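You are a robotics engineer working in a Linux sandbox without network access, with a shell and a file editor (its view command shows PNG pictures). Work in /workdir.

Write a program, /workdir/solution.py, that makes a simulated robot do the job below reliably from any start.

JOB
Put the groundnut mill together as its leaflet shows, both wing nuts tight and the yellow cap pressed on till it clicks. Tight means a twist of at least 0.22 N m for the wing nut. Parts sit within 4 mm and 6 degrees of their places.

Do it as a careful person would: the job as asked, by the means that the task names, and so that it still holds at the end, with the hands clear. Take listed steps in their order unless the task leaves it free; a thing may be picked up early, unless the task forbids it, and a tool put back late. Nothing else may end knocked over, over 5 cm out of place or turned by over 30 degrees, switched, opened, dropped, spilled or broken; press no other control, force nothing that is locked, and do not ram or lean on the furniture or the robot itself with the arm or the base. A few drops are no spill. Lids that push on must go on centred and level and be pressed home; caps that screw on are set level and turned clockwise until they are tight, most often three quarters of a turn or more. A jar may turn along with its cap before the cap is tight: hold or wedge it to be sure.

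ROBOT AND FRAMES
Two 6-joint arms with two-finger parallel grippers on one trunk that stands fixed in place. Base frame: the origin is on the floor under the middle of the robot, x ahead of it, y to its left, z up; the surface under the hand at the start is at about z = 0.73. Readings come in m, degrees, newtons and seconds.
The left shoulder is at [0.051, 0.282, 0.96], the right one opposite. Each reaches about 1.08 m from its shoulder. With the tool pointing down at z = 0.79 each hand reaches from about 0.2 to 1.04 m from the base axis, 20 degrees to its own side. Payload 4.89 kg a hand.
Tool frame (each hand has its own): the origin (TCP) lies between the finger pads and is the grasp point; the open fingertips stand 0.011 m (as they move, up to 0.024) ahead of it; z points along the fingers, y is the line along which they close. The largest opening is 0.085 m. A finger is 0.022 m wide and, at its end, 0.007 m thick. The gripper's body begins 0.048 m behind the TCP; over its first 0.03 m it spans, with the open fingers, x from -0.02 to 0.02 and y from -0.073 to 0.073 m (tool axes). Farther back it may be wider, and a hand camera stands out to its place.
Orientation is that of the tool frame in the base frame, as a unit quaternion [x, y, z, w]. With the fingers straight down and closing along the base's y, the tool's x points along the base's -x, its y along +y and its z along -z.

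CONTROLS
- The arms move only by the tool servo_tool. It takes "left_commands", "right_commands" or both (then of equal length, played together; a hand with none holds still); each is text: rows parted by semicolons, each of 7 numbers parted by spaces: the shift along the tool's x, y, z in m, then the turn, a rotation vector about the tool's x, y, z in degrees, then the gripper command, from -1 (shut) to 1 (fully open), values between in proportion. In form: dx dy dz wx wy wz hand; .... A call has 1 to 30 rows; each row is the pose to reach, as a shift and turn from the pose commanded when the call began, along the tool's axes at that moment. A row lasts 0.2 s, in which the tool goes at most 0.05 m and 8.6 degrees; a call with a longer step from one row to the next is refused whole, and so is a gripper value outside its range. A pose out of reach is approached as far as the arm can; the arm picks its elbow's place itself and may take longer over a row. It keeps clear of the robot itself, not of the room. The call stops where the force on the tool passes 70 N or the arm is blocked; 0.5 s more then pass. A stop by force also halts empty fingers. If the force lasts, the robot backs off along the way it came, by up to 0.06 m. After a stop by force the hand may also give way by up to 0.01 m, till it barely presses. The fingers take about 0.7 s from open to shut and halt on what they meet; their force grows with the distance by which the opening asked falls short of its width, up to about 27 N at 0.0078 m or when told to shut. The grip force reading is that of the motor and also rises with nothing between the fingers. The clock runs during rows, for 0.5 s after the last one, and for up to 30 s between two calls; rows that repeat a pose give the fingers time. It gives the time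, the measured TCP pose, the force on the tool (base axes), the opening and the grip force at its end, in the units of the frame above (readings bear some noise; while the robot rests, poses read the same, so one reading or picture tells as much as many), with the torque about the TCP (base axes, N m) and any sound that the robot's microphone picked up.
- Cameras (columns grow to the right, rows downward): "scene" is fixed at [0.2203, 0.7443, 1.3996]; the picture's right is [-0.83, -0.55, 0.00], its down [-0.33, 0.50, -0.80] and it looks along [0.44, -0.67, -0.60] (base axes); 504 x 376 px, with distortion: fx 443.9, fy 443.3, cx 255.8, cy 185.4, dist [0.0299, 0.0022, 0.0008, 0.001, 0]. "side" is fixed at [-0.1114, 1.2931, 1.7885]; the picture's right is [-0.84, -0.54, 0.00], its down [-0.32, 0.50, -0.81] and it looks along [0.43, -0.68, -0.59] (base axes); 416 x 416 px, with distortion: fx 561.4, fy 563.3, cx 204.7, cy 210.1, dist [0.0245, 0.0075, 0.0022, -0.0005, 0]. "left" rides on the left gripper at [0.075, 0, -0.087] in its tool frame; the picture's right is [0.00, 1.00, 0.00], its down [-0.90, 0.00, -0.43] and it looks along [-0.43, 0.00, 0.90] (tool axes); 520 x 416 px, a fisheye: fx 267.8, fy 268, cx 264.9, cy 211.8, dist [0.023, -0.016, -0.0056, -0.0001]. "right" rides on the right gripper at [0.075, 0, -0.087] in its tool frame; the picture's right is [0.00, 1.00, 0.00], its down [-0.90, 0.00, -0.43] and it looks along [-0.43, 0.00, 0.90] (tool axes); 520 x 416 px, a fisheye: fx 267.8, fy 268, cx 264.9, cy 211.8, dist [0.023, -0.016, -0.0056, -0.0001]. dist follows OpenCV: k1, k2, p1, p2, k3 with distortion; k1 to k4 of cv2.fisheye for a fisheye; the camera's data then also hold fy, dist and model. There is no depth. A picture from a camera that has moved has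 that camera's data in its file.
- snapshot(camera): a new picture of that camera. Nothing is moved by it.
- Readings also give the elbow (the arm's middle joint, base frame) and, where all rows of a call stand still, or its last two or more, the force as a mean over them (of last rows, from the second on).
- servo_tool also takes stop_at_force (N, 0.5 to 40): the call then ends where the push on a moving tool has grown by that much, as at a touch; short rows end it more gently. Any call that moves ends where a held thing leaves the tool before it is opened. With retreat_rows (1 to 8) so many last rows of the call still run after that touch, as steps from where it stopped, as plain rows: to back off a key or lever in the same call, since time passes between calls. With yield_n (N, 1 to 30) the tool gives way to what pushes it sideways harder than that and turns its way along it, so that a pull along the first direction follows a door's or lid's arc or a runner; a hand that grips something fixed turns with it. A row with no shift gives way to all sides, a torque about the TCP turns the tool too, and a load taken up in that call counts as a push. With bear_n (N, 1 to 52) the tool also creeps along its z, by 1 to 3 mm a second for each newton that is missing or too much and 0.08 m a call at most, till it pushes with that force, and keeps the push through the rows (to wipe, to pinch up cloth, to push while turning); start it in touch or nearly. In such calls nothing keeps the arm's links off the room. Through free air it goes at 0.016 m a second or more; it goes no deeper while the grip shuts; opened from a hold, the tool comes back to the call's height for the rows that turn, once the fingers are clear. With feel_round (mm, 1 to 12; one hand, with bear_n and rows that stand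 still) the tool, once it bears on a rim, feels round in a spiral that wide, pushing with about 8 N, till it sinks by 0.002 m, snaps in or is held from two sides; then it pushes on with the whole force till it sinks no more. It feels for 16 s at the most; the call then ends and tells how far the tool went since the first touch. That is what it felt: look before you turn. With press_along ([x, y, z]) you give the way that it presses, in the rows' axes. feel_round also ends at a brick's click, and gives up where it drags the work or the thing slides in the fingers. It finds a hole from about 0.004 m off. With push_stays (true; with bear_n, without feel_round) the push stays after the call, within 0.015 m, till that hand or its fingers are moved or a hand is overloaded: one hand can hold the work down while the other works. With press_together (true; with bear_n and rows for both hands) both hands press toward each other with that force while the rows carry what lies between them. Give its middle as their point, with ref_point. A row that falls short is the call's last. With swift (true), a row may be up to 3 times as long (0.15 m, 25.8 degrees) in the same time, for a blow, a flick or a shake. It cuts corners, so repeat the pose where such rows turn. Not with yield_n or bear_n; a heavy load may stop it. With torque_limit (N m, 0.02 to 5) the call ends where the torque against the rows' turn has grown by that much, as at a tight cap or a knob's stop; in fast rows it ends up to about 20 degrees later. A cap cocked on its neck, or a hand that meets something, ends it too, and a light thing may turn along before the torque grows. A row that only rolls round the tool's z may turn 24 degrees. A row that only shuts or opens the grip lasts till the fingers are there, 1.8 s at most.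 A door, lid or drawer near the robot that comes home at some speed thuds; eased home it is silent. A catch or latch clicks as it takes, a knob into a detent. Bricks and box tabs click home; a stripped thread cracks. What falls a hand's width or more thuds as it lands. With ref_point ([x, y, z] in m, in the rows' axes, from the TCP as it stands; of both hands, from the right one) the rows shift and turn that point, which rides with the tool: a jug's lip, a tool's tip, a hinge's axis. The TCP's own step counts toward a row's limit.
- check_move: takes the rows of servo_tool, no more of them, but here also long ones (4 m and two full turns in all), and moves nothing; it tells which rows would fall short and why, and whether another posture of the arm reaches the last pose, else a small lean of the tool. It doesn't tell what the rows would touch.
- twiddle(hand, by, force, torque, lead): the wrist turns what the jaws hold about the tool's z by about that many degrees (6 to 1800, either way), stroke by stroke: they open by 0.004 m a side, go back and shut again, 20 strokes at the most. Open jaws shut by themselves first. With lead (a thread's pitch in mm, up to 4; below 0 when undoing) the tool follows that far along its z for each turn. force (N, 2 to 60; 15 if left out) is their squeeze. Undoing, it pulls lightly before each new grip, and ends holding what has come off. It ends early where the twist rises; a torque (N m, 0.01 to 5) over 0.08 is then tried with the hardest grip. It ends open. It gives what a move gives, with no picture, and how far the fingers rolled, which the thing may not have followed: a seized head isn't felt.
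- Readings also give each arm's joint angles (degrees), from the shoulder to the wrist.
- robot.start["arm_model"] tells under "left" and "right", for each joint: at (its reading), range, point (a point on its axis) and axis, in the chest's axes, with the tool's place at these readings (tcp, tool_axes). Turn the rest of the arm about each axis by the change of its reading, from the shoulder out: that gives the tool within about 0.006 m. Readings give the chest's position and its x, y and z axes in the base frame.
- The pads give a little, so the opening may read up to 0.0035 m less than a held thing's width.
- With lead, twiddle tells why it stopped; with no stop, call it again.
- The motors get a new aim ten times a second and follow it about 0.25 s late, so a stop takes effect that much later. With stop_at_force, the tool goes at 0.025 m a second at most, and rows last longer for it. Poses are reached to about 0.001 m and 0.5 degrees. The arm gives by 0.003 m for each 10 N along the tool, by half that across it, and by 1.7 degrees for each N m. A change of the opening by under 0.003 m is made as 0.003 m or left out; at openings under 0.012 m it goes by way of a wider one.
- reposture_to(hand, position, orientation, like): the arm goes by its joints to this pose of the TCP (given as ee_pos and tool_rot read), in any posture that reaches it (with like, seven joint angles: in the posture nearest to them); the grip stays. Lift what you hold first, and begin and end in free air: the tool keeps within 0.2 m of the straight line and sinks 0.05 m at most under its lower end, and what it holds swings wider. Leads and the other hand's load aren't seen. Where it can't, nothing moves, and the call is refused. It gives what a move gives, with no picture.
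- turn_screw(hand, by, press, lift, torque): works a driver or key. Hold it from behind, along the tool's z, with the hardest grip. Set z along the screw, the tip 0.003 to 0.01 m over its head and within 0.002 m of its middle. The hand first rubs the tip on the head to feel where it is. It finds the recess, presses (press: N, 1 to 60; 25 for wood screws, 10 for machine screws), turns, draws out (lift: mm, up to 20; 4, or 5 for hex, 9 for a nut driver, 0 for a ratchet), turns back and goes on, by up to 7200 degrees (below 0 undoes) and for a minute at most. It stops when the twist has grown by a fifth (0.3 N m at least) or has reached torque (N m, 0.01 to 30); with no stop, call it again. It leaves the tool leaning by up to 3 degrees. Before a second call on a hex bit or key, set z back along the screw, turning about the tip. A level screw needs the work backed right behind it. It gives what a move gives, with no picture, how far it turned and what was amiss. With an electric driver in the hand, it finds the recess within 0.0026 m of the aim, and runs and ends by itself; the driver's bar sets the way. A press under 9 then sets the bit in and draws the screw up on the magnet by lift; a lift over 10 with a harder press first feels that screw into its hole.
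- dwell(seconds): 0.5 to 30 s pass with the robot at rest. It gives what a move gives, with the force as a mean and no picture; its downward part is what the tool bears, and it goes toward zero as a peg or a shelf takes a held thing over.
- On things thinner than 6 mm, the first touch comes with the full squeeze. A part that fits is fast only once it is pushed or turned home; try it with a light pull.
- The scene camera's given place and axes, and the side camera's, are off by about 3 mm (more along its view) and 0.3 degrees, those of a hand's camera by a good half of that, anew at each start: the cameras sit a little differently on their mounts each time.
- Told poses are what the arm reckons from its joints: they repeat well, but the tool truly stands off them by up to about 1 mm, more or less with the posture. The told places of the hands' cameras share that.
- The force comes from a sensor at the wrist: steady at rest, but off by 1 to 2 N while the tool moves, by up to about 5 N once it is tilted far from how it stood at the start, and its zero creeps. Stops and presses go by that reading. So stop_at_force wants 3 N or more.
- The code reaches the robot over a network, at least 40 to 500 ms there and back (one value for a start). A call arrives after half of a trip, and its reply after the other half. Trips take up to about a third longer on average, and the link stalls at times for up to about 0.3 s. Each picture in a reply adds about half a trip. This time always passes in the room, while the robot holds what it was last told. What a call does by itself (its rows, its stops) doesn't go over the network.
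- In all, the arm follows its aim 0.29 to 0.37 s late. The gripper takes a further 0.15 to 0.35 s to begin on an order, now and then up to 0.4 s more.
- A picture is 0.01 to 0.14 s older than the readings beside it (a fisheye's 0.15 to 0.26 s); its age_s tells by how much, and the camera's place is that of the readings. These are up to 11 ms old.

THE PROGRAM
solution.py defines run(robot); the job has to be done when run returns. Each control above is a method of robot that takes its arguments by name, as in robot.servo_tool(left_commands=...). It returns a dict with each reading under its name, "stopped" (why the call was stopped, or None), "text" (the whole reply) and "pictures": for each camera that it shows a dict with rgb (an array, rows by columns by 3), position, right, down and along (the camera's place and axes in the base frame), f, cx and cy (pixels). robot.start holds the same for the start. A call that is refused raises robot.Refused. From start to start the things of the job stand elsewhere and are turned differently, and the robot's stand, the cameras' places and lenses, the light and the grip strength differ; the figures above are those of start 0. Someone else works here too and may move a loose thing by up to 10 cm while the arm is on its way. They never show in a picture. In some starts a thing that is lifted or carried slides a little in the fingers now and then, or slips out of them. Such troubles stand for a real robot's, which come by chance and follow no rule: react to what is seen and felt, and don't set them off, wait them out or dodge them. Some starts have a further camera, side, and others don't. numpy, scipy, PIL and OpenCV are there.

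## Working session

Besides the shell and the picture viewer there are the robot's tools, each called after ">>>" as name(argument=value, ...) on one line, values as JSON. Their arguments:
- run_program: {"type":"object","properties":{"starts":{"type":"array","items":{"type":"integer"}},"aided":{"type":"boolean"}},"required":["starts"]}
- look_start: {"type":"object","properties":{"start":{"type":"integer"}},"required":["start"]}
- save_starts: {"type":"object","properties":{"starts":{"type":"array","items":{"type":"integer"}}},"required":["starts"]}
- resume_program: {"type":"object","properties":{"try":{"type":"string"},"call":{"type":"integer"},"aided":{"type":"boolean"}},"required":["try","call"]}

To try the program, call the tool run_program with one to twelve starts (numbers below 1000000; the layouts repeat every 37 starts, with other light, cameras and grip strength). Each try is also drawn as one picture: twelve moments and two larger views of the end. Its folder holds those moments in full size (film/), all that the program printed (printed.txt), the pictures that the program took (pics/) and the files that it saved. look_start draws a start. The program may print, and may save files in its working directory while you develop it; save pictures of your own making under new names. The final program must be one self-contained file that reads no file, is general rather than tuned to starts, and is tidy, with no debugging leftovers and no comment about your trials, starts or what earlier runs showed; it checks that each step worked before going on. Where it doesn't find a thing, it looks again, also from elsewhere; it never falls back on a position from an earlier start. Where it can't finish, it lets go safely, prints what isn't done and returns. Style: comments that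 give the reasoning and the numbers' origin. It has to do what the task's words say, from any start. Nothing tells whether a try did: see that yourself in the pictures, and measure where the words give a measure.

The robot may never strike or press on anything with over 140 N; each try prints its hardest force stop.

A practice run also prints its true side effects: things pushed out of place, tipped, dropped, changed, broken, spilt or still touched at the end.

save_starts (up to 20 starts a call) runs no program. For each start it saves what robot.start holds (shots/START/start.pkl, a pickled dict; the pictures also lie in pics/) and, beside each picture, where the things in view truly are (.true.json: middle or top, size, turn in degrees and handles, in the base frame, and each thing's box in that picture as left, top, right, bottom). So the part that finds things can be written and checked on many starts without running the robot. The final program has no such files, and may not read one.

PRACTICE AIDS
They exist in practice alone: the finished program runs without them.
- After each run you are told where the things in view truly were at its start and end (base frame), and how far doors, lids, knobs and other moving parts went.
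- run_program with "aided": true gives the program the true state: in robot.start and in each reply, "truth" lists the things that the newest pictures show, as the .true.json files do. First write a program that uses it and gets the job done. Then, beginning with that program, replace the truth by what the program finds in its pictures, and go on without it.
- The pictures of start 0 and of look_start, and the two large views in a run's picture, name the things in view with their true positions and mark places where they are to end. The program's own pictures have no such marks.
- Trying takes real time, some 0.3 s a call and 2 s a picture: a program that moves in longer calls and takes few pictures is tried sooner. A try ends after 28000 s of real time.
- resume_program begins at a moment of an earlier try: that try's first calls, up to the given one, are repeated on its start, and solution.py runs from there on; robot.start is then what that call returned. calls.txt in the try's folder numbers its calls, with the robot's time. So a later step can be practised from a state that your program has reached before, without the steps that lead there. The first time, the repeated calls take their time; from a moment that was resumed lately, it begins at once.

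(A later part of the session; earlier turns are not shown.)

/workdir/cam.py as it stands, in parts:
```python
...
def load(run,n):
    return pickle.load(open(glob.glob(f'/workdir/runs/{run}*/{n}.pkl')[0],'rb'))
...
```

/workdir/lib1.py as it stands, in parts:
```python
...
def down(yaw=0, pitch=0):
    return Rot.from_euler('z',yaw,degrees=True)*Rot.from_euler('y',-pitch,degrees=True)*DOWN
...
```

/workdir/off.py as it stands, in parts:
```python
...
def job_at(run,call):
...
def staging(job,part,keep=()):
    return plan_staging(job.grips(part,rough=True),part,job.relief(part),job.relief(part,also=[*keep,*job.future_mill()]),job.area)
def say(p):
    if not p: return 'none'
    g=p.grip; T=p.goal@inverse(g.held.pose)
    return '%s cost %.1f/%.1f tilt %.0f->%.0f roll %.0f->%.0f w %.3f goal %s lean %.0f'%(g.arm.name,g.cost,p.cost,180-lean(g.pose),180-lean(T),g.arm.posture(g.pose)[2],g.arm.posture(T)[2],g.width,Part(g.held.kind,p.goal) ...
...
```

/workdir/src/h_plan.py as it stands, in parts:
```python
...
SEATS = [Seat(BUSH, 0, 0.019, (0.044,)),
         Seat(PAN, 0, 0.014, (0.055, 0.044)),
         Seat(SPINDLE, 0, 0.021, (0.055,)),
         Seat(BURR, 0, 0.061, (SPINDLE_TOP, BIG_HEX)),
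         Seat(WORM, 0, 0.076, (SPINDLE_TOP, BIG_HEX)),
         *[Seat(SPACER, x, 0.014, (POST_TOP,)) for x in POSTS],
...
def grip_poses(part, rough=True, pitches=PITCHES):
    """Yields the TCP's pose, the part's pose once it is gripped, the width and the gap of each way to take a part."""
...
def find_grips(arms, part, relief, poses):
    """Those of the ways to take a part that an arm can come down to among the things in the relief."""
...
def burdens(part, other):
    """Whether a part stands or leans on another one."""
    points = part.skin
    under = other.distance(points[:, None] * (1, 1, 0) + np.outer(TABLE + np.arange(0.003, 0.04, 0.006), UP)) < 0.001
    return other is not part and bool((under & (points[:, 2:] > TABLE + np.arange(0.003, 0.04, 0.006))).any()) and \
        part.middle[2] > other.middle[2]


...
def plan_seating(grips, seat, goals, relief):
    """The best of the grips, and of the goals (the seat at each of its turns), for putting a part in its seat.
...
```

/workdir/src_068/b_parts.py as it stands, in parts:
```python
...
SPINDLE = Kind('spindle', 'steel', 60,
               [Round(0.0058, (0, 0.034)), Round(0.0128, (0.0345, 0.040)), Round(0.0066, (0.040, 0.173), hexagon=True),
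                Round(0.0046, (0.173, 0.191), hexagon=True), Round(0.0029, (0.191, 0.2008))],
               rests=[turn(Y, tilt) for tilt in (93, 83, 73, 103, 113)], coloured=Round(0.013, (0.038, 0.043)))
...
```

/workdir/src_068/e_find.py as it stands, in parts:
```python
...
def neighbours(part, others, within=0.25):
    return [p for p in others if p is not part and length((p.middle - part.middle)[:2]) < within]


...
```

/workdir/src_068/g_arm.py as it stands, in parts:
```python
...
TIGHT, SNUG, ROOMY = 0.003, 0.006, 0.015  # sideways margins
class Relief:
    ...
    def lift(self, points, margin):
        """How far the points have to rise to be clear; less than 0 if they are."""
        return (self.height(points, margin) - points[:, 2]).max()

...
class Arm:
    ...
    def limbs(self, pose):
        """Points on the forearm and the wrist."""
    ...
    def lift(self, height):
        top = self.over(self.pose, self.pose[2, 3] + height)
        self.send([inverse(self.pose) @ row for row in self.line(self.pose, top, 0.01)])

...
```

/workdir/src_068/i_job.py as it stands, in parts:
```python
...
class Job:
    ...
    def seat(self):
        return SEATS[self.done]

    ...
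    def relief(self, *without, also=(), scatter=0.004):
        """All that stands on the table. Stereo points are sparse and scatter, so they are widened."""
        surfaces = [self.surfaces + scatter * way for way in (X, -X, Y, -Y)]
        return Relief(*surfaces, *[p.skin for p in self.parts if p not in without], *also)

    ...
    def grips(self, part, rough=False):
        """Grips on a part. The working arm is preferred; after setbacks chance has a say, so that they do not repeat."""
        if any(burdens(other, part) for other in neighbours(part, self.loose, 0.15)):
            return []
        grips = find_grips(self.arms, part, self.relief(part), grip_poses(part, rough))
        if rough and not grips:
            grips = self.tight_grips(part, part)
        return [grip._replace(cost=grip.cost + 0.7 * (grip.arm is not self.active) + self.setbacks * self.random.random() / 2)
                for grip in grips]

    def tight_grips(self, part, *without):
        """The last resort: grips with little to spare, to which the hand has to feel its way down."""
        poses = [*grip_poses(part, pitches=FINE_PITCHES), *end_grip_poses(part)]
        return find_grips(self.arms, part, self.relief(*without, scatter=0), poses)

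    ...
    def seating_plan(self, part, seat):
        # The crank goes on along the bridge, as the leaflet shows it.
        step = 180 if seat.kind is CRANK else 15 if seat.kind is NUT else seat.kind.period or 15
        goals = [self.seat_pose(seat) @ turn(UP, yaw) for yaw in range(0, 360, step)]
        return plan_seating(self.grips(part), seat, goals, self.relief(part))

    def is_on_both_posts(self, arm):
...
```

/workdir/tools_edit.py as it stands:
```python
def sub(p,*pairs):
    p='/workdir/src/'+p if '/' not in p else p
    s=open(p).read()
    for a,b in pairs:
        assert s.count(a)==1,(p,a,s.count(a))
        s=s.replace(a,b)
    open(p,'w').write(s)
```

```bash
cd /workdir && grep -l "leant on" runs/0[456]*/log.txt; grep -n -B6 -A4 "leant on" runs/066_start506/log.txt | cut -c1-330 | head -60; cat off.py; cat t_close.py
```

```text
runs/041_start416/log.txt
runs/066_start506/log.txt
157- 312.0    . 139 l 11 [0.8872 0.2156 0.7897] roll -43.6 tilt 30.0 w 0.0705 F [-0.8, 0.6, -0.5] tw 0.03 [] 
158- 312.0 REFIT burr [0.8909 0.2128 0.7372] sup 0.58 moved [-0.4  0.5  0. ] rot [ 0.   0.  19.6]  [43] cpu 39
159- 312.0 PLAN burr [0.8909 0.2128 0.7372] left cost 4.5/8.2 tilt 30->30 roll -55->-25 rise 0.060 goal [0.8163 0.0637 0.791 ]  cpu 40
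160- 314.6    . 141 l 6 [0.8889 0.2161 0.7899] roll -55.0 tilt 29.6 w 0.0705 F [-1.4, 0.5, -1.1] tw 0.03 [] 
161- 314.6 REFIT burr [0.8906 0.2127 0.7372] sup 0.57 moved [-0.3 -0.1  0. ] rot [0.  0.  0.2]  [44] cpu 40
162- 316.9    . 143 l 6 [0.8885 0.2156 0.7901] roll -55.0 tilt 30.1 w 0.0705 F [-0.9, 0.8, -0.4] tw 0.02 [] 
163: 319.6    . 144 l 10 [0.8888 0.2155 0.7556] roll -55.0 tilt 30.2 w 0.0705 F [-1.6, 1.6, -0.6] tw 0.02 ['stop_at_force'] ['the left forearm leant on something, up to 9 N']
164: 321.5    . 145 l 4 [0.8884 0.2159 0.7548] roll -55.0 tilt 30.3 w 0.0577 F [-0.8, 0.8, 2.1] tw 0.00 [] ['the left forearm leant on something, up to 9 N']
165- 323.4    . 146 l 5 [0.8883 0.2155 0.7839] roll -55.0 tilt 30.2 w 0.0577 F [-0.6, 0.8, -3.9] tw 0.03 [] 
166- 329.7    . 147 l 28 [0.8138 0.0662 0.9885] roll -25.6 tilt 30.1 w 0.0577 F [-1.1, 0.5, -4.3] tw 0.04 [] 
167- 330.9    . 148 l 3 [0.8133 0.0666 0.9856] roll -25.6 tilt 30.1 w 0.0577 F [-1.6, 0.7, -3.0] tw 0.03 [] 
168- 330.9 LOAD burr [0.8157 0.0645 0.9693] sup 0.61 moved [-0.  -0.1 -1.5] rot [ 0.  -0.7  0.1]  why 0.62 [45] cpu 40
"""offline Job from a checkpoint"""
from dev import *
def job_at(run,call):
    S=pickle.load(open(f'/workdir/runs/{run}/states.pkl','rb'))[call]
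    arms,parts={n:Arm.__new__(Arm) for n in('left','right')},{}
    def thaw(o):
        if isinstance(o,tuple) and o and isinstance(o[0],str):
            if o[0]=='#kind': return BYNAME[o[1]]
            if o[0]=='#arm': return arms[o[1]]
            p=parts.setdefault(o[1],Part(BYNAME[o[2]],o[3])); p.studied=o[4]; return p
        return type(o)(thaw(x) for x in o) if isinstance(o,(list,set)) else o
    for d in S['arms']: vars(arms[d['name']]).update({k:thaw(v) for k,v in d.items()})
    job=Job.__new__(Job); vars(job).update({k:thaw(v) for k,v in S['job'].items()}); return job
def staging(job,part,keep=()):
    return plan_staging(job.grips(part,rough=True),part,job.relief(part),job.relief(part,also=[*keep,*job.future_mill()]),job.area)
def say(p):
    if not p: return 'none'
    g=p.grip; T=p.goal@inverse(g.held.pose)
    return '%s cost %.1f/%.1f tilt %.0f->%.0f roll %.0f->%.0f w %.3f goal %s lean %.0f'%(g.arm.name,g.cost,p.cost,180-lean(g.pose),180-lean(T),g.arm.posture(g.pose)[2],g.arm.posture(T)[2],g.width,Part(g.held.kind,p.goal).middle,lean(p.goal))
def top_map(job,name='a',extra=()):
    r=job.relief(); h=r.tops[0][260:800,260:980]; im=cv2.applyColorMap((np.sqrt(np.clip((h-TABLE)/0.25,0,1))*255).astype(np.uint8),cv2.COLORMAP_TURBO)[...,::-1].copy()
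    for a,b in job.area.convex_hull: cv2.line(im,*[tuple(int(v) for v in ((job.area.points[k]-r.CORNER)/r.CELL-260)[::-1]) for k in(a,b)],(255,255,255),1)
    for pts in extra:
        x,y=r.cells(pts); im[np.clip(x-260,0,539),np.clip(y-260,0,719)]=255
    save(name,np.ascontiguousarray(im[::-1,::-1]))
def first_job(run):
    job=job_at(run,0); sv=[r for r in records(run) if r['tag']=='survey'][0]
    V=[view_of(run,n,'keep') for n in sv['views']]
    for name in ('left','right'): calibrate([v for v in V if v.arm.name==name])
    job.surveys=1; job.take_stock(V); job.active=job.arms[1]; return job
def zoom_map(job,centre,name='a',extra=(),half=0.1):
    r=job.relief(); c=r.cells(np.array([centre])); n=int(half/r.CELL); x,y=c[0][0],c[1][0]
    h=r.tops[0][x-n:x+n,y-n:y+n]; im=cv2.applyColorMap((np.sqrt(np.clip((h-TABLE)/0.15,0,1))*255).astype(np.uint8),cv2.COLORMAP_TURBO)[...,::-1].copy()
    im=cv2.resize(im,None,fx=5,fy=5,interpolation=cv2.INTER_NEAREST)
    for pts in extra:
        for p in pts: cv2.circle(im,tuple(int(v) for v in (((p[:2]-r.CORNER)/r.CELL-(x-n,y-n))*5)[::-1]),1,(255,255,255),-1)
    save(name,np.ascontiguousarray(im[::-1,::-1]))
from dev import *
ims=[]
for run in ('043_start424','043_start428','043_start425'):
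  R=records(run)
  for name,tag in (('worm','refit'),('worm','load'),('burr','refit'),('plate','refit')):
    r=[r for r in R if r['part'] and r['part'][0]==name and r['tag']==tag][0]
    v=view_of(run,r['views'][0]); p=Part(BYNAME[name],r['part'][1])
    u=v.project(p.middle[None])[0]; s=dict(worm=3.2,burr=2.6,plate=2)[name];M=np.array([[s,0,160-s*u[0]],[0,s,160-s*u[1]]])
    ims.append((255*(cv2.warpAffine(v.rgb,M,(320,320),flags=cv2.INTER_CUBIC).clip(0,255)/255)**0.8).astype(np.uint8)[::-1,::-1])
save('a',tile(ims,4))
```

```bash
cd /workdir && cp src_068/* src/ && cat > e1.py <<'EOF'
from tools_edit import sub
sub('i_job.py',
('''        """Grips on a part. The working arm is preferred; after setbacks chance has a say, so that they do not repeat."""
''','''        """Grips on a part. The working arm is preferred; after setbacks chance has a say, so that they do not repeat.

        Stereo can miss about 12 mm of a thin thing's top. Rather than bring the forearm that near to one, the hand moves
        the part first, if that can be put down.
        """
'''),
('''        return [grip._replace(cost=grip.cost + 0.7 * (grip.arm is not self.active) + self.setbacks * self.random.random() / 2)
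                for grip in grips]
''','''        things, ranked = self.relief(*self.parts), []
        for grip in grips:
            near = things.lift(grip.arm.limbs(grip.pose), ROOMY) > -0.012
            if rough or part.kind is SPINDLE or not near:
                extra = 3 * near + 0.7 * (grip.arm is not self.active) + self.setbacks * self.random.random() / 2
                ranked.append(grip._replace(cost=grip.cost + extra))
        return ranked
'''))
EOF
python3 e1.py && python3 build.py && head -30 dev.py && nproc && cat > t_near.py <<'EOF'
from off import *
import sys, multiprocessing as mp, glob, os
def old_grips(self, part, rough=False):
    if any(burdens(other, part) for other in neighbours(part, self.loose, 0.15)): return []
    grips = find_grips(self.arms, part, self.relief(part), grip_poses(part, rough))
    if rough and not grips: grips = self.tight_grips(part, part)
    return [g._replace(cost=g.cost + 0.7 * (g.arm is not self.active)) for g in grips]
def work(run):
    out=[]; n=0
    for call in pickle.load(open(f'/workdir/runs/{run}/states.pkl','rb')):
        job=job_at(run,call); job.setbacks=0
        if not job.mill or job.done>=len(SEATS) or len(job.mill)>job.done+1 or any(a.load for a in job.arms): continue
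        for part in [p for p in job.loose if p.kind is job.seat.kind]:
            things=job.relief(*job.parts); G=old_grips(job,part); n+=1
            if not any(things.lift(g.arm.limbs(g.pose),ROOMY)>-0.012 for g in G): continue
            new=job.seating_plan(part,job.seat)
            job.grips=lambda p,rough=False: old_grips(job,p,rough)
            old=job.seating_plan(part,job.seat); del job.grips
            if say(old)!=say(new): out.append(f'{run} {call} {part.kind.name}\n   old {say(old)}\n   new {say(new)}'+('' if new else '\n   stage '+say(staging(job,part))))
    return f'{run}: {n} plans\n'+'\n'.join(out)
runs=sorted(os.path.basename(r) for p in sys.argv[1:] for r in glob.glob(f'/workdir/runs/{p}*'))
with mp.Pool(os.cpu_count()) as P:
    for s in P.imap(work,runs): print(s,flush=True)
EOF
timeout 560 python3 t_near.py 066 068
```

```text
2509 lines
import sys,pickle,glob,time,json
def source(upto='x'):
    return ''.join(open(f).read() for f in sorted(glob.glob('/workdir/src/*.py')) if f.split('/')[-1][0]<=upto)
def note(*a,**k): pass
exec(compile(source(),'solution','exec'))
from cam import save,tile,load
np.set_printoptions(precision=4,suppress=True,linewidth=200)
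KINDS={'mill base':BASE,'paste pan':PAN,'spindle bush':BUSH,'mill spindle':SPINDLE,'grinding burr':BURR,'feed worm':WORM,'post spacer':SPACER,'grinding plate':PLATE,'mill hopper':HOPPER,'mill bridge':BRIDGE,'wing nut':NUT,'mill crank':CRANK,'spindle cap':CAP}
def true_pose(t):
    k=KINDS[t['name']]; mid=(k.low+k.high)/2
    T=shift(*t['centre'])@turn(UP,t['yaw'])
    if t['tilt']>5: return T@turn(Y,t['tilt'])@shift(*-mid)
    T=T@shift(*-mid); T[2,3]=t['foot_top_z'][0]
    return T
def all_truth(ds):
    out={}
    for d in ds:
        for t in d['truth'] or []:
            if t['name'] in KINDS: out[(t['name'],tuple(t['centre']))]=t
    return list(out.values())
class FakeArm:
    def __init__(s,name):
        s.name=name; s.wood=np.array([165,125,108.]); s.opening=0.085; s.contrast=1.0; s.mount_error=np.eye(4)
        s.mount=np.eye(4); a=unit(np.array([-0.4305,0,0.9026])); s.mount[:3,:3]=np.c_[Y,np.cross(a,Y),a]; s.mount[:3,3]=[0.0751,0,-0.0877]
def survey_data(start,run='023'):
    ds=[load(f'{run}_start{start}/'[:-1]+'','s%02d'%k) if 0 else pickle.load(open(f'/workdir/runs/{run}_start{start}/s%02d.pkl'%k,'rb')) for k in range(16)]
    arms=[FakeArm('left'),FakeArm('right')]
    views=[]
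    for k,d in enumerate(ds):
        a=arms[k//8]; a.pose=shift(*d['p']); a.pose[:3,:3]=Rotation.from_quat(d['q']).as_matrix(); views.append(View(d['pic'],a))
2
066_start500: 27 plans

066_start501: 27 plans

066_start502: 3 plans
066_start502 80 pan
   old left cost 1.1/3.1 tilt 15->15 roll -16->-38 w 0.047 goal [0.8036 0.1004 0.7609] lean 0
   new left cost 1.2/3.2 tilt 15->15 roll -32->-38 w 0.047 goal [0.8036 0.1004 0.7609] lean 0
066_start503: 24 plans

066_start504: 25 plans

066_start505: 24 plans

066_start506: 27 plans
066_start506 129 burr
   old left cost 5.2/8.8 tilt 30->30 roll 119->101 w 0.058 goal [0.8156 0.0645 0.7985] lean 0
   new left cost 1.7/18.8 tilt 15->15 roll 98->83 w 0.058 goal [0.8156 0.0645 0.7985] lean 0
066_start507: 26 plans

068_start508: 26 plans

068_start509: 26 plans

068_start510: 24 plans

068_start511: 25 plans

068_start512: 23 plans

068_start513: 23 plans

068_start514: 25 plans

068_start515: 23 plans
068_start515 322 wing nut
   old right cost 4.2/7.7 tilt 45->45 roll -137->-154 w 0.016 goal [0.9284 0.1404 0.9132] lean 0
   new none
   stage right cost 3.7/6.9 tilt 30->30 roll -155->-133 w 0.016 goal [0.585  0.155  0.7387] lean 0
068_start515 419 wing nut
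   old right cost 4.2/7.3 tilt 45->45 roll -137->-124 w 0.016 goal [0.7929 0.1549 0.9132] lean 0
   new none
   stage right cost 3.7/6.5 tilt 30->30 roll -155->-117 w 0.016 goal [0.705  0.02   0.7387] lean 0
```

```bash
cd /workdir && grep -h "PLAN" runs/0[56]*/log.txt | awk '{for(i=1;i<=NF;i++) if($i=="rise") r=$(i+1); if (r>0.064) print $3, r}' | sort | uniq -c; echo; grep "PLAN" runs/0[56]*/log.txt | awk '{for(i=1;i<=NF;i++) if($i=="cost") {split($(i+1),a,"/"); c=a[2]}; if (c>11) print}' | cut -c1-210 | head -50
```

```text
      1 burr 0.065
     25 plate 0.065

runs/050_start423/log.txt: 772.9 PLAN spacer [ 0.8174 -0.247   0.7435] right cost 2.9/16.3 tilt 5->5 roll 84->97 rise 0.000 goal [ 0.7231 -0.0058  0.7484]  cpu 51
runs/052_start451/log.txt: 264.4 PLAN bush [0.9785 0.1883 0.7435] left cost 1.3/16.1 tilt 15->15 roll -29->44 rise 0.000 goal [0.82   0.1857 0.7403]  cpu 47
runs/061_start460/log.txt: 743.1 PLAN spacer [ 0.8182 -0.2481  0.7388] right cost 7.0/11.8 tilt 27->63 roll 72->74 rise 0.000 goal [ 0.675  -0.0101  0.73  ]  cpu 56
runs/063_start474/log.txt:2485.6 PLAN cap [0.7887 0.2878 0.7566] left cost 4.7/16.7 tilt 15->15 roll -144->-133 rise 0.000 goal [0.8024 0.3907 0.7409]  cpu 134
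runs/064_start483/log.txt:1615.0 PLAN crank [0.8928 0.2092 0.7754] left cost 1.2/14.0 tilt 6->6 roll 10->112 rise 0.000 goal [0.7297 0.4324 0.8084]  cpu 34
runs/065_start474/log.txt: 546.6 PLAN bush [0.8393 0.267  0.7445] left cost 1.7/13.8 tilt 0->0 roll -41->29 rise 0.000 goal [0.64   0.3357 0.7405]  cpu 35
runs/067_start502/log.txt: 294.0 PLAN pan [1.0904 0.3021 0.7469] left cost 5.3/11.2 tilt 20->0 roll 56->58 rise 0.000 goal [0.87 0.29 0.73]  cpu 14
```

```bash
cd /workdir && cat > e1.py <<'EOF'
from tools_edit import sub
sub('i_job.py',
('''        return plan_seating(self.grips(part), seat, goals, self.relief(part))
''','''        plan = plan_seating(self.grips(part), seat, goals, self.relief(part))
        # Rather than let the part slide far, the hand first brings it where it can be taken better.
        return plan if plan and (plan.rise < 0.07 or self.detours) else None
'''))
EOF
python3 e1.py && grep STEP runs/066_start506/log.txt | head -8 | cut -c1-150; python3 build.py resume 066_start506 129 stop 4; cat build.py
```

```text
   0.0 STEP 0 survey 0 bush
  80.6 STEP 54 advance 0 bush
 174.4 STEP 82 advance 1 pan
 218.8 STEP 102 advance 2 spindle
 281.6 STEP 129 advance 3 burr
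 354.8 STEP 159 advance 4 worm
 404.1 STEP 180 advance 5 spacer
 474.6 STEP 207 advance 6 spacer
2516 lines
"""python3 build.py [final] [resume RUN CALL] [patch FILE]: joins src/ into solution.py"""
import glob,sys,pickle,base64,zlib
A=sys.argv
final='final' in A
text=''.join(open(f).read() for f in sorted(glob.glob('/workdir/src/*.py')) if not (final and 'y_debug' in f))
if final: text=''.join(l for l in text.splitlines(True) if not l.rstrip().endswith('#dbg'))
if 'resume' in A:
    k=A.index('resume'); state=pickle.load(open(f'/workdir/runs/{A[k+1]}/states.pkl','rb'))[int(A[k+2])]
    import cv2
    first=A[A.index('first')+1] if 'first' in A else A[k+1]
    f=[r for r in pickle.load(open(f'/workdir/runs/{first}/records.pkl','rb')) if r['tag']=='found'][0]
    ds=[pickle.load(open(f'/workdir/runs/{first}/v%03d.pkl'%n,'rb')) for n in [r for r in pickle.load(open(f'/workdir/runs/{first}/records.pkl','rb')) if r['tag']=='survey'][0]['views'][::2]]
    for d in ds: d['pic']['rgb']=cv2.imencode('.jpg',cv2.imdecode(d['pic']['rgb'],1),[cv2.IMWRITE_JPEG_QUALITY,90])[1]; d['truth']=None
    state['first']=ds,f['mill']+f['loose']
    text+='\nimport base64, zlib\nRESUME = pickle.loads(zlib.decompress(base64.b64decode(%r)))\n'%base64.b64encode(zlib.compress(pickle.dumps(state)))
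if 'stop' in A: text+='\nSTOP_AT = %s\n'%A[A.index('stop')+1]
if 'patch' in A: text+='\n'+open(A[A.index('patch')+1]).read()
compile(text,'solution.py','exec'); open('/workdir/solution.py','w').write(text); print(len(text.splitlines()),'lines')
```

>>> resume_program(try="runs/066_start506", call=129)

```text
start 506: the program ran to its end; ended at 391 s after 44 calls; force stops 0; side effects: none; picture: runs/069_start506/film.png
truly, at the start (base frame, m): mill base middle [0.817, 0.064, 0.823], turned -87.0 degrees; paste pan middle [0.879, 0.336, 0.747], turned -82.0 degrees; spindle bush middle [0.714, 0.204, 0.748], turned -77.0 degrees; mill spindle middle [0.838, -0.122, 0.843], turned -75.0 degrees; grinding burr middle [0.89, 0.214, 0.737], turned -164.0 degrees; feed worm middle [0.662, 0.206, 0.75], turned 94.0 degrees; post spacer middle [0.654, -0.034, 0.762], turned -110.0 degrees; post spacer middle [0.973, -0.077, 0.762], turned -78.0 degrees; post spacer middle [0.727, 0.144, 0.739], turned 128.0 degrees; post spacer middle [0.972, 0.061, 0.762], turned 165.0 degrees; grinding plate middle [0.682, 0.079, 0.736], turned -84.0 degrees; mill hopper middle [0.653, 0.306, 0.76], turned 146.0 degrees; mill bridge middle [0.597, 0.085, 0.736], turned -86.0 degrees; mill crank middle [0.712, -0.108, 0.759], turned -91.0 degrees; wing nut middle [0.921, 0.104, 0.739], turned 56.0 degrees; wing nut middle [0.582, -0.06, 0.739], turned -176.0 degrees
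truly, at the end (base frame, m): mill base middle [0.817, 0.064, 0.823], turned -87.0 degrees; paste pan middle [0.816, 0.064, 0.761], turned -95.0 degrees; spindle bush middle [0.817, 0.064, 0.767], turned -89.0 degrees; mill spindle middle [0.816, 0.063, 0.852], turned -27.0 degrees; grinding burr middle [0.817, 0.064, 0.798], turned -146.0 degrees; feed worm middle [0.662, 0.206, 0.75], turned 94.0 degrees; post spacer middle [0.654, -0.034, 0.762], turned -110.0 degrees; post spacer middle [0.973, -0.077, 0.762], turned -78.0 degrees; post spacer middle [0.727, 0.144, 0.739], turned 128.0 degrees; post spacer middle [0.972, 0.061, 0.762], turned 165.0 degrees; grinding plate middle [0.682, 0.079, 0.736], turned -84.0 degrees; mill hopper middle [0.653, 0.306, 0.76], turned 146.0 degrees; mill bridge middle [0.597, 0.085, 0.736], turned -86.0 degrees; mill crank middle [0.712, -0.108, 0.759], turned -91.0 degrees; wing nut middle [0.921, 0.104, 0.739], turned 56.0 degrees; wing nut middle [0.582, -0.06, 0.739], turned -176.0 degrees
Not done: test ends. Still to finish: worm, spacer, spacer, plate, hopper, spacer, spacer, bridge, wing nut, wing nut, crank, cap
```

```bash
cd /workdir && grep -E "PLAN|leant|RETRY" runs/069_start506/log.txt | cut -c1-220; python3 build.py final && grep -c -E "dbg|note\(|note_|checkpoint|resumed|truth|pickle|open\(" solution.py; grep -n -i -E "start [0-9]|trial|earlier run|runs? showed|practice" solution.py; awk 'length>130' solution.py | wc -l; python3 -m pyflakes solution.py 2>&1 | head; sed -n 1,60p solution.py; rm -rf src_069; cp -r src src_069
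```

```text
 281.6 PLAN burr [0.8913 0.2122 0.7372] left cost 0.7/1.5 tilt 0->0 roll -56->-58 rise 0.000 goal [0.765  0.245  0.7297]  cpu 2
 302.5 PLAN burr [0.8903 0.2133 0.7372] left cost 0.0/0.8 tilt 0->0 roll -37->-39 rise 0.000 goal [0.765  0.245  0.7297]  cpu 3
 324.3 PLAN burr [0.765  0.245  0.7372] left cost 2.0/5.6 tilt 30->30 roll 40->67 rise 0.056 goal [0.8156 0.0645 0.791 ]  cpu 4
 335.0 PLAN burr [0.765  0.245  0.7372] left cost 2.0/5.7 tilt 30->30 roll 40->71 rise 0.060 goal [0.8162 0.0636 0.791 ]  cpu 5
2338 lines
0
0
python3.13: No module named pyflakes
"""Assembles the groundnut mill in the order of its leaflet.

The hand cameras find every part by fitting a solid model of it to the pictures. A planner chooses
arm, grip and path against those models and a stereo map of everything else on the table. Each part
is lowered by touch and checked in its seat before the next one is fetched; a part that was moved,
dropped or cannot be reached is found again, stood upright or brought nearer.

Lengths are in metres, angles in degrees, poses are 4 x 4 matrices in the base frame.
"""
import collections
import contextlib
import copy
import functools
import itertools

import cv2
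import numpy as np
from scipy import ndimage
from scipy.spatial import Delaunay, cKDTree
from scipy.spatial.transform import Rotation

TABLE = 0.730
X, Y, UP = np.eye(3)
inverse = np.linalg.inv  # not the transpose, with which rounding errors would grow from fit to fit


class Retry(Exception):
    """A step did not work, but can be tried again after a new look."""


class GiveUp(Exception):
    """The job cannot be finished."""


# ------------------------------------------------------------------------------------------ poses

def shift(x=0.0, y=0.0, z=0.0):
    T = np.eye(4)
    T[:3, 3] = x, y, z
    return T


def turn(axis, degrees):
    T = np.eye(4)
    T[:3, :3] = cv2.Rodrigues(np.radians(degrees) * np.asarray(axis, float))[0]
    return T


ON_SIDE, DOWN = turn(Y, 90), turn(Y, 180)


def apply(T, points):
    return np.asarray(points) @ T[:3, :3].T + T[:3, 3]


def nudge(T, step):
    """T shifted by step[:3] and turned about its own origin by step[3:] (radians), in its own axes."""
    return T @ shift(*step[:3]) @ turn(np.degrees(step[3:]), 1)
```

>>> run_program(starts=[516,517,518,519,520,521,522,523])

```text
start 516: the program ran to its end; ended at 1575 s after 650 calls; force stops 0; side effects: none; picture: runs/070_start516/film.png
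truly, at the start (base frame, m): mill base middle [0.827, 0.158, 0.823], turned 123.0 degrees; paste pan middle [0.813, 0.354, 0.747], turned -79.0 degrees; spindle bush middle [0.826, 0.487, 0.748], turned 92.0 degrees; mill spindle middle [0.796, -0.028, 0.843], turned -89.0 degrees; grinding burr middle [0.526, 0.438, 0.737], turned 0.0 degrees; feed worm middle [0.722, 0.413, 0.75], turned -84.0 degrees; post spacer middle [0.918, 0.003, 0.762], turned 157.0 degrees; post spacer middle [0.664, 0.204, 0.762], turned 58.0 degrees; post spacer middle [0.88, -0.03, 0.762], turned -13.0 degrees; post spacer middle [0.778, -0.081, 0.774], turned 68.0 degrees; grinding plate middle [0.644, 0.161, 0.736], turned -75.0 degrees; mill hopper middle [0.635, 0.421, 0.76], turned -95.0 degrees; mill bridge middle [0.549, 0.204, 0.736], turned -94.0 degrees; mill crank middle [0.532, -0.125, 0.759], turned 83.0 degrees; wing nut middle [0.667, 0.012, 0.739], turned -69.0 degrees; wing nut middle [0.659, -0.057, 0.739], turned 177.0 degrees
truly, at the end (base frame, m): mill base middle [0.826, 0.158, 0.823], turned 123.0 degrees; paste pan middle [0.826, 0.157, 0.761], turned -93.0 degrees; spindle bush middle [0.827, 0.158, 0.767], turned 66.0 degrees; mill spindle middle [0.826, 0.158, 0.852], turned -118.0 degrees; grinding burr middle [0.827, 0.158, 0.799], turned -61.0 degrees; feed worm middle [0.827, 0.158, 0.826], turned -117.0 degrees; post spacer middle [0.79, 0.215, 0.853], turned 145.0 degrees; post spacer middle [0.864, 0.101, 0.776], turned 40.0 degrees; post spacer middle [0.863, 0.101, 0.853], turned -26.0 degrees; post spacer middle [0.789, 0.214, 0.776], turned 94.0 degrees; grinding plate middle [0.826, 0.158, 0.814], turned -57.0 degrees; mill hopper middle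 [0.827, 0.158, 0.841], turned -123.0 degrees; mill bridge middle [0.827, 0.158, 0.891], turned -57.0 degrees; mill crank middle [0.803, 0.196, 0.952], turned 122.0 degrees; wing nut middle [0.789, 0.215, 0.906], turned -90.0 degrees; wing nut middle [0.864, 0.101, 0.906], turned 166.0 degrees
Trying again: the pan is not where it was.
The mill is together.

start 517: the program ran to its end; ended at 1636 s after 702 calls; force stops 0; side effects: none; picture: runs/070_start517/film.png
truly, at the start (base frame, m): mill base middle [0.769, 0.066, 0.823], turned -83.0 degrees; paste pan middle [0.859, 0.33, 0.747], turned -17.0 degrees; spindle bush middle [0.635, 0.322, 0.748], turned 24.0 degrees; mill spindle middle [0.853, -0.125, 0.843], turned -77.0 degrees; grinding burr middle [0.542, 0.321, 0.737], turned 66.0 degrees; feed worm middle [0.872, 0.131, 0.75], turned 159.0 degrees; post spacer middle [0.694, 0.074, 0.748], turned -116.0 degrees; post spacer middle [0.563, -0.036, 0.762], turned 85.0 degrees; post spacer middle [0.588, -0.031, 0.739], turned -124.0 degrees; post spacer middle [0.76, -0.207, 0.762], turned 18.0 degrees; grinding plate middle [0.639, 0.036, 0.736], turned -85.0 degrees; mill hopper middle [0.668, 0.226, 0.76], turned 172.0 degrees; mill bridge middle [0.55, 0.075, 0.736], turned -90.0 degrees; mill crank middle [0.582, -0.168, 0.759], turned 38.0 degrees; wing nut middle [0.695, -0.105, 0.739], turned -120.0 degrees; wing nut middle [0.754, -0.158, 0.739], turned 94.0 degrees
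truly, at the end (base frame, m): mill base middle [0.769, 0.066, 0.823], turned -83.0 degrees; paste pan middle [0.769, 0.066, 0.761], turned -35.0 degrees; spindle bush middle [0.768, 0.066, 0.767], turned -2.0 degrees; mill spindle middle [0.768, 0.066, 0.852], turned -82.0 degrees; grinding burr middle [0.768, 0.066, 0.799], turned 38.0 degrees; feed worm middle [0.768, 0.066, 0.826], turned 158.0 degrees; post spacer middle [0.777, -0.002, 0.776], turned -178.0 degrees; post spacer middle [0.761, 0.133, 0.853], turned 107.0 degrees; post spacer middle [0.761, 0.134, 0.776], turned -78.0 degrees; post spacer middle [0.777, -0.001, 0.853], turned 25.0 degrees; grinding plate middle [0.769, 0.067, 0.814], turned -83.0 degrees; mill hopper middle [0.769, 0.067, 0.841], turned 162.0 degrees; mill bridge middle [0.769, 0.067, 0.891], turned -83.0 degrees; mill crank middle [0.763, 0.109, 0.952], turned 98.0 degrees; wing nut middle [0.777, -0.001, 0.906], turned -143.0 degrees; wing nut middle [0.761, 0.134, 0.906], turned 70.0 degrees
Trying again: the pan is not where it was.
The mill is together.

start 518: the program ran to its end; ended at 1584 s after 644 calls; force stops 0; side effects: none; picture: runs/070_start518/film.png
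truly, at the start (base frame, m): mill base middle [0.756, 0.148, 0.823], turned -89.0 degrees; paste pan middle [0.822, 0.354, 0.747], turned -29.0 degrees; spindle bush middle [0.891, 0.162, 0.748], turned 90.0 degrees; mill spindle middle [0.81, -0.058, 0.843], turned -95.0 degrees; grinding burr middle [0.559, 0.392, 0.737], turned -104.0 degrees; feed worm middle [0.512, 0.303, 0.75], turned -180.0 degrees; post spacer middle [0.504, -0.05, 0.762], turned -5.0 degrees; post spacer middle [0.775, -0.16, 0.762], turned -173.0 degrees; post spacer middle [0.915, -0.046, 0.762], turned -109.0 degrees; post spacer middle [0.707, -0.099, 0.762], turned 104.0 degrees; grinding plate middle [0.637, 0.149, 0.736], turned -89.0 degrees; mill hopper middle [0.668, 0.352, 0.76], turned -89.0 degrees; mill bridge middle [0.539, 0.077, 0.736], turned 72.0 degrees; mill crank middle [0.596, -0.092, 0.759], turned 1.0 degrees; wing nut middle [0.908, 0.077, 0.739], turned -84.0 degrees; wing nut middle [0.521, -0.146, 0.739], turned 160.0 degrees
truly, at the end (base frame, m): mill base middle [0.756, 0.148, 0.823], turned -89.0 degrees; paste pan middle [0.756, 0.148, 0.761], turned -43.0 degrees; spindle bush middle [0.756, 0.147, 0.767], turned 92.0 degrees; mill spindle middle [0.756, 0.148, 0.852], turned -90.0 degrees; grinding burr middle [0.756, 0.148, 0.799], turned -145.0 degrees; feed worm middle [0.756, 0.148, 0.826], turned 155.0 degrees; post spacer middle [0.757, 0.079, 0.776], turned 9.0 degrees; post spacer middle [0.754, 0.216, 0.853], turned -141.0 degrees; post spacer middle [0.757, 0.08, 0.853], turned -93.0 degrees; post spacer middle [0.755, 0.215, 0.776], turned 118.0 degrees; grinding plate middle [0.756, 0.147, 0.814], turned -89.0 degrees; mill hopper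 middle [0.756, 0.147, 0.841], turned -102.0 degrees; mill bridge middle [0.756, 0.148, 0.891], turned 91.0 degrees; mill crank middle [0.755, 0.192, 0.952], turned 90.0 degrees; wing nut middle [0.754, 0.216, 0.906], turned -110.0 degrees; wing nut middle [0.757, 0.08, 0.906], turned 152.0 degrees
Trying again: the bridge is not where it was.
The mill is together.

start 519: the program ran to its end; ended at 1499 s after 590 calls; force stops 0; side effects: none; picture: runs/070_start519/film.png
truly, at the start (base frame, m): mill base middle [0.799, 0.258, 0.823], turned 59.0 degrees; paste pan middle [0.83, 0.467, 0.747], turned 14.0 degrees; spindle bush middle [0.582, 0.365, 0.748], turned -87.0 degrees; mill spindle middle [0.842, 0.043, 0.843], turned -102.0 degrees; grinding burr middle [0.586, 0.49, 0.737], turned -98.0 degrees; feed worm middle [0.549, 0.104, 0.75], turned -135.0 degrees; post spacer middle [0.667, 0.126, 0.762], turned -109.0 degrees; post spacer middle [0.686, 0.235, 0.746], turned 87.0 degrees; post spacer middle [0.674, -0.063, 0.762], turned 21.0 degrees; post spacer middle [0.896, -0.061, 0.762], turned -19.0 degrees; grinding plate middle [0.631, 0.192, 0.736], turned -92.0 degrees; mill hopper middle [0.695, 0.465, 0.76], turned -17.0 degrees; mill bridge middle [0.544, 0.242, 0.736], turned -84.0 degrees; mill crank middle [0.608, -0.003, 0.759], turned -91.0 degrees; wing nut middle [0.722, 0.088, 0.739], turned 100.0 degrees; wing nut middle [0.539, 0.043, 0.739], turned -7.0 degrees
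truly, at the end (base frame, m): mill base middle [0.799, 0.258, 0.823], turned 59.0 degrees; paste pan middle [0.799, 0.258, 0.761], turned -2.0 degrees; spindle bush middle [0.8, 0.258, 0.767], turned -103.0 degrees; mill spindle middle [0.8, 0.258, 0.852], turned -121.0 degrees; grinding burr middle [0.8, 0.258, 0.799], turned -117.0 degrees; feed worm middle [0.8, 0.258, 0.826], turned -117.0 degrees; post spacer middle [0.834, 0.317, 0.776], turned -93.0 degrees; post spacer middle [0.765, 0.2, 0.776], turned -49.0 degrees; post spacer middle [0.765, 0.2, 0.853], turned 36.0 degrees; post spacer middle [0.834, 0.317, 0.853], turned 40.0 degrees; grinding plate middle [0.8, 0.258, 0.814], turned -121.0 degrees; mill hopper middle [0.799, 0.258, 0.841], turned -32.0 degrees; mill bridge middle [0.8, 0.258, 0.891], turned -121.0 degrees; mill crank middle [0.777, 0.221, 0.952], turned -121.0 degrees; wing nut middle [0.834, 0.317, 0.906], turned 91.0 degrees; wing nut middle [0.765, 0.2, 0.906], turned -15.0 degrees
The mill is together.

start 520: the program ran to its end; ended at 1285 s after 581 calls; force stops 0; side effects: none; picture: runs/070_start520/film.png
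truly, at the start (base frame, m): mill base middle [0.699, 0.171, 0.823], turned -87.0 degrees; paste pan middle [0.786, 0.415, 0.747], turned 176.0 degrees; spindle bush middle [0.84, 0.294, 0.748], turned 41.0 degrees; mill spindle middle [0.75, -0.03, 0.843], turned -90.0 degrees; grinding burr middle [0.455, 0.358, 0.737], turned -124.0 degrees; feed worm middle [0.534, 0.394, 0.75], turned -45.0 degrees; post spacer middle [0.557, 0.165, 0.762], turned 7.0 degrees; post spacer middle [0.685, -0.102, 0.762], turned -167.0 degrees; post spacer middle [0.81, 0.102, 0.762], turned 71.0 degrees; post spacer middle [0.864, -0.045, 0.762], turned -118.0 degrees; grinding plate middle [0.579, 0.208, 0.736], turned -90.0 degrees; mill hopper middle [0.633, 0.438, 0.76], turned -86.0 degrees; mill bridge middle [0.494, 0.176, 0.736], turned -93.0 degrees; mill crank middle [0.501, 0.035, 0.759], turned 144.0 degrees; wing nut middle [0.543, -0.038, 0.739], turned 168.0 degrees; wing nut middle [0.594, -0.071, 0.739], turned 88.0 degrees
truly, at the end (base frame, m): mill base middle [0.699, 0.171, 0.823], turned -87.0 degrees; paste pan middle [0.699, 0.171, 0.761], turned 149.0 degrees; spindle bush middle [0.699, 0.171, 0.767], turned 30.0 degrees; mill spindle middle [0.699, 0.171, 0.852], turned -87.0 degrees; grinding burr middle [0.699, 0.171, 0.799], turned -147.0 degrees; feed worm middle [0.699, 0.171, 0.826], turned -88.0 degrees; post spacer middle [0.703, 0.103, 0.776], turned 22.0 degrees; post spacer middle [0.695, 0.238, 0.776], turned -109.0 degrees; post spacer middle [0.702, 0.103, 0.853], turned 74.0 degrees; post spacer middle [0.695, 0.239, 0.853], turned -114.0 degrees; grinding plate middle [0.699, 0.171, 0.814], turned -87.0 degrees; mill hopper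 middle [0.699, 0.171, 0.841], turned -111.0 degrees; mill bridge middle [0.699, 0.171, 0.891], turned -87.0 degrees; mill crank middle [0.696, 0.215, 0.952], turned 93.0 degrees; wing nut middle [0.703, 0.103, 0.906], turned 154.0 degrees; wing nut middle [0.695, 0.239, 0.906], turned 91.0 degrees
The mill is together.

start 521: the program ran to its end; ended at 1396 s after 582 calls; force stops 0; side effects: none; picture: runs/070_start521/film.png
truly, at the start (base frame, m): mill base middle [0.768, 0.185, 0.823], turned -93.0 degrees; paste pan middle [0.842, 0.38, 0.747], turned -62.0 degrees; spindle bush middle [0.891, 0.146, 0.748], turned -41.0 degrees; mill spindle middle [0.804, -0.037, 0.843], turned -88.0 degrees; grinding burr middle [0.552, 0.414, 0.737], turned -126.0 degrees; feed worm middle [0.53, -0.002, 0.75], turned 28.0 degrees; post spacer middle [0.619, 0.247, 0.762], turned 33.0 degrees; post spacer middle [0.653, 0.194, 0.762], turned -8.0 degrees; post spacer middle [0.911, 0.027, 0.762], turned 127.0 degrees; post spacer middle [0.844, -0.035, 0.774], turned -111.0 degrees; grinding plate middle [0.62, 0.245, 0.736], turned -89.0 degrees; mill hopper middle [0.666, 0.434, 0.76], turned 170.0 degrees; mill bridge middle [0.55, 0.175, 0.736], turned -90.0 degrees; mill crank middle [0.635, 0.041, 0.759], turned 174.0 degrees; wing nut middle [0.607, 0.094, 0.739], turned -17.0 degrees; wing nut middle [0.688, -0.082, 0.739], turned -32.0 degrees
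truly, at the end (base frame, m): mill base middle [0.768, 0.185, 0.823], turned -93.0 degrees; paste pan middle [0.768, 0.185, 0.761], turned -80.0 degrees; spindle bush middle [0.768, 0.185, 0.767], turned -45.0 degrees; mill spindle middle [0.768, 0.185, 0.852], turned -92.0 degrees; grinding burr middle [0.768, 0.185, 0.799], turned -153.0 degrees; feed worm middle [0.768, 0.185, 0.826], turned 28.0 degrees; post spacer middle [0.764, 0.117, 0.776], turned 35.0 degrees; post spacer middle [0.771, 0.253, 0.776], turned 6.0 degrees; post spacer middle [0.771, 0.253, 0.853], turned 138.0 degrees; post spacer middle [0.764, 0.117, 0.853], turned -100.0 degrees; grinding plate middle [0.768, 0.185, 0.814], turned -93.0 degrees; mill hopper middle [0.768, 0.185, 0.841], turned 152.0 degrees; mill bridge middle [0.768, 0.185, 0.891], turned -93.0 degrees; mill crank middle [0.766, 0.142, 0.952], turned -92.0 degrees; wing nut middle [0.764, 0.117, 0.906], turned -43.0 degrees; wing nut middle [0.772, 0.253, 0.906], turned -32.0 degrees
The mill is together.

start 522: the program ran to its end; ended at 1558 s after 614 calls; force stops 0; side effects: none; picture: runs/070_start522/film.png
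truly, at the start (base frame, m): mill base middle [0.798, 0.169, 0.823], turned -93.0 degrees; paste pan middle [0.919, 0.357, 0.747], turned 175.0 degrees; spindle bush middle [0.828, 0.4, 0.748], turned -90.0 degrees; mill spindle middle [0.804, -0.047, 0.843], turned -93.0 degrees; grinding burr middle [0.587, 0.444, 0.737], turned -144.0 degrees; feed worm middle [0.936, 0.131, 0.75], turned 74.0 degrees; post spacer middle [0.63, 0.187, 0.762], turned 7.0 degrees; post spacer middle [0.66, 0.123, 0.762], turned -27.0 degrees; post spacer middle [0.873, 0.05, 0.762], turned 17.0 degrees; post spacer middle [0.909, 0.055, 0.762], turned 57.0 degrees; grinding plate middle [0.685, 0.175, 0.736], turned -90.0 degrees; mill hopper middle [0.72, 0.347, 0.76], turned -120.0 degrees; mill bridge middle [0.6, 0.175, 0.736], turned -90.0 degrees; mill crank middle [0.666, -0.025, 0.759], turned 78.0 degrees; wing nut middle [0.912, -0.049, 0.739], turned 148.0 degrees; wing nut middle [0.557, -0.024, 0.739], turned 120.0 degrees
truly, at the end (base frame, m): mill base middle [0.798, 0.169, 0.823], turned -93.0 degrees; paste pan middle [0.798, 0.169, 0.761], turned 158.0 degrees; spindle bush middle [0.798, 0.169, 0.767], turned -107.0 degrees; mill spindle middle [0.798, 0.17, 0.852], turned -93.0 degrees; grinding burr middle [0.798, 0.17, 0.799], turned -152.0 degrees; feed worm middle [0.798, 0.17, 0.826], turned 91.0 degrees; post spacer middle [0.801, 0.237, 0.776], turned 30.0 degrees; post spacer middle [0.795, 0.102, 0.776], turned -30.0 degrees; post spacer middle [0.795, 0.101, 0.853], turned 14.0 degrees; post spacer middle [0.801, 0.238, 0.853], turned 70.0 degrees; grinding plate middle [0.798, 0.169, 0.814], turned -93.0 degrees; mill hopper middle [0.798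, 0.169, 0.841], turned -137.0 degrees; mill bridge middle [0.798, 0.169, 0.891], turned -92.0 degrees; mill crank middle [0.8, 0.214, 0.952], turned 87.0 degrees; wing nut middle [0.801, 0.237, 0.906], turned -170.0 degrees; wing nut middle [0.795, 0.101, 0.906], turned 101.0 degrees
The mill is together.

start 523: the program ran to its end; ended at 1650 s after 723 calls; force stops 0; side effects: none; picture: runs/070_start523/film.png
truly, at the start (base frame, m): mill base middle [0.811, 0.141, 0.823], turned -90.0 degrees; paste pan middle [0.905, 0.39, 0.747], turned 19.0 degrees; spindle bush middle [0.875, 0.279, 0.748], turned -54.0 degrees; mill spindle middle [0.873, -0.036, 0.843], turned -82.0 degrees; grinding burr middle [0.618, 0.428, 0.737], turned -171.0 degrees; feed worm middle [0.735, 0.311, 0.75], turned -83.0 degrees; post spacer middle [0.552, 0.057, 0.762], turned -14.0 degrees; post spacer middle [0.949, 0.22, 0.762], turned -36.0 degrees; post spacer middle [0.634, 0.205, 0.762], turned -154.0 degrees; post spacer middle [0.639, 0.109, 0.739], turned 141.0 degrees; grinding plate middle [0.685, 0.175, 0.736], turned -90.0 degrees; mill hopper middle [0.723, 0.424, 0.76], turned -77.0 degrees; mill bridge middle [0.579, 0.227, 0.736], turned -80.0 degrees; mill crank middle [0.644, -0.001, 0.759], turned -70.0 degrees; wing nut middle [0.575, -0.084, 0.739], turned 85.0 degrees; wing nut middle [0.715, 0.004, 0.739], turned 143.0 degrees
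truly, at the end (base frame, m): mill base middle [0.811, 0.142, 0.823], turned -90.0 degrees; paste pan middle [0.811, 0.143, 0.761], turned 5.0 degrees; spindle bush middle [0.811, 0.142, 0.767], turned -69.0 degrees; mill spindle middle [0.811, 0.141, 0.852], turned -30.0 degrees; grinding burr middle [0.811, 0.141, 0.799], turned 149.0 degrees; feed worm middle [0.811, 0.141, 0.826], turned -93.0 degrees; post spacer middle [0.811, 0.074, 0.853], turned 1.0 degrees; post spacer middle [0.811, 0.21, 0.853], turned -36.0 degrees; post spacer middle [0.812, 0.21, 0.776], turned -140.0 degrees; post spacer middle [0.811, 0.074, 0.776], turned -141.0 degrees; grinding plate middle [0.811, 0.142, 0.814], turned -90.0 degrees; mill hopper middle [0.811, 0.142, 0.841], turned -90.0 degrees; mill bridge middle [0.811, 0.141, 0.891], turned -90.0 degrees; mill crank middle [0.811, 0.097, 0.952], turned -90.0 degrees; wing nut middle [0.811, 0.21, 0.906], turned 89.0 degrees; wing nut middle [0.811, 0.074, 0.906], turned 122.0 degrees
Trying again: the fingers came down on something at the bridge.
Trying again: the bridge is not where it was.
The mill is together.
```

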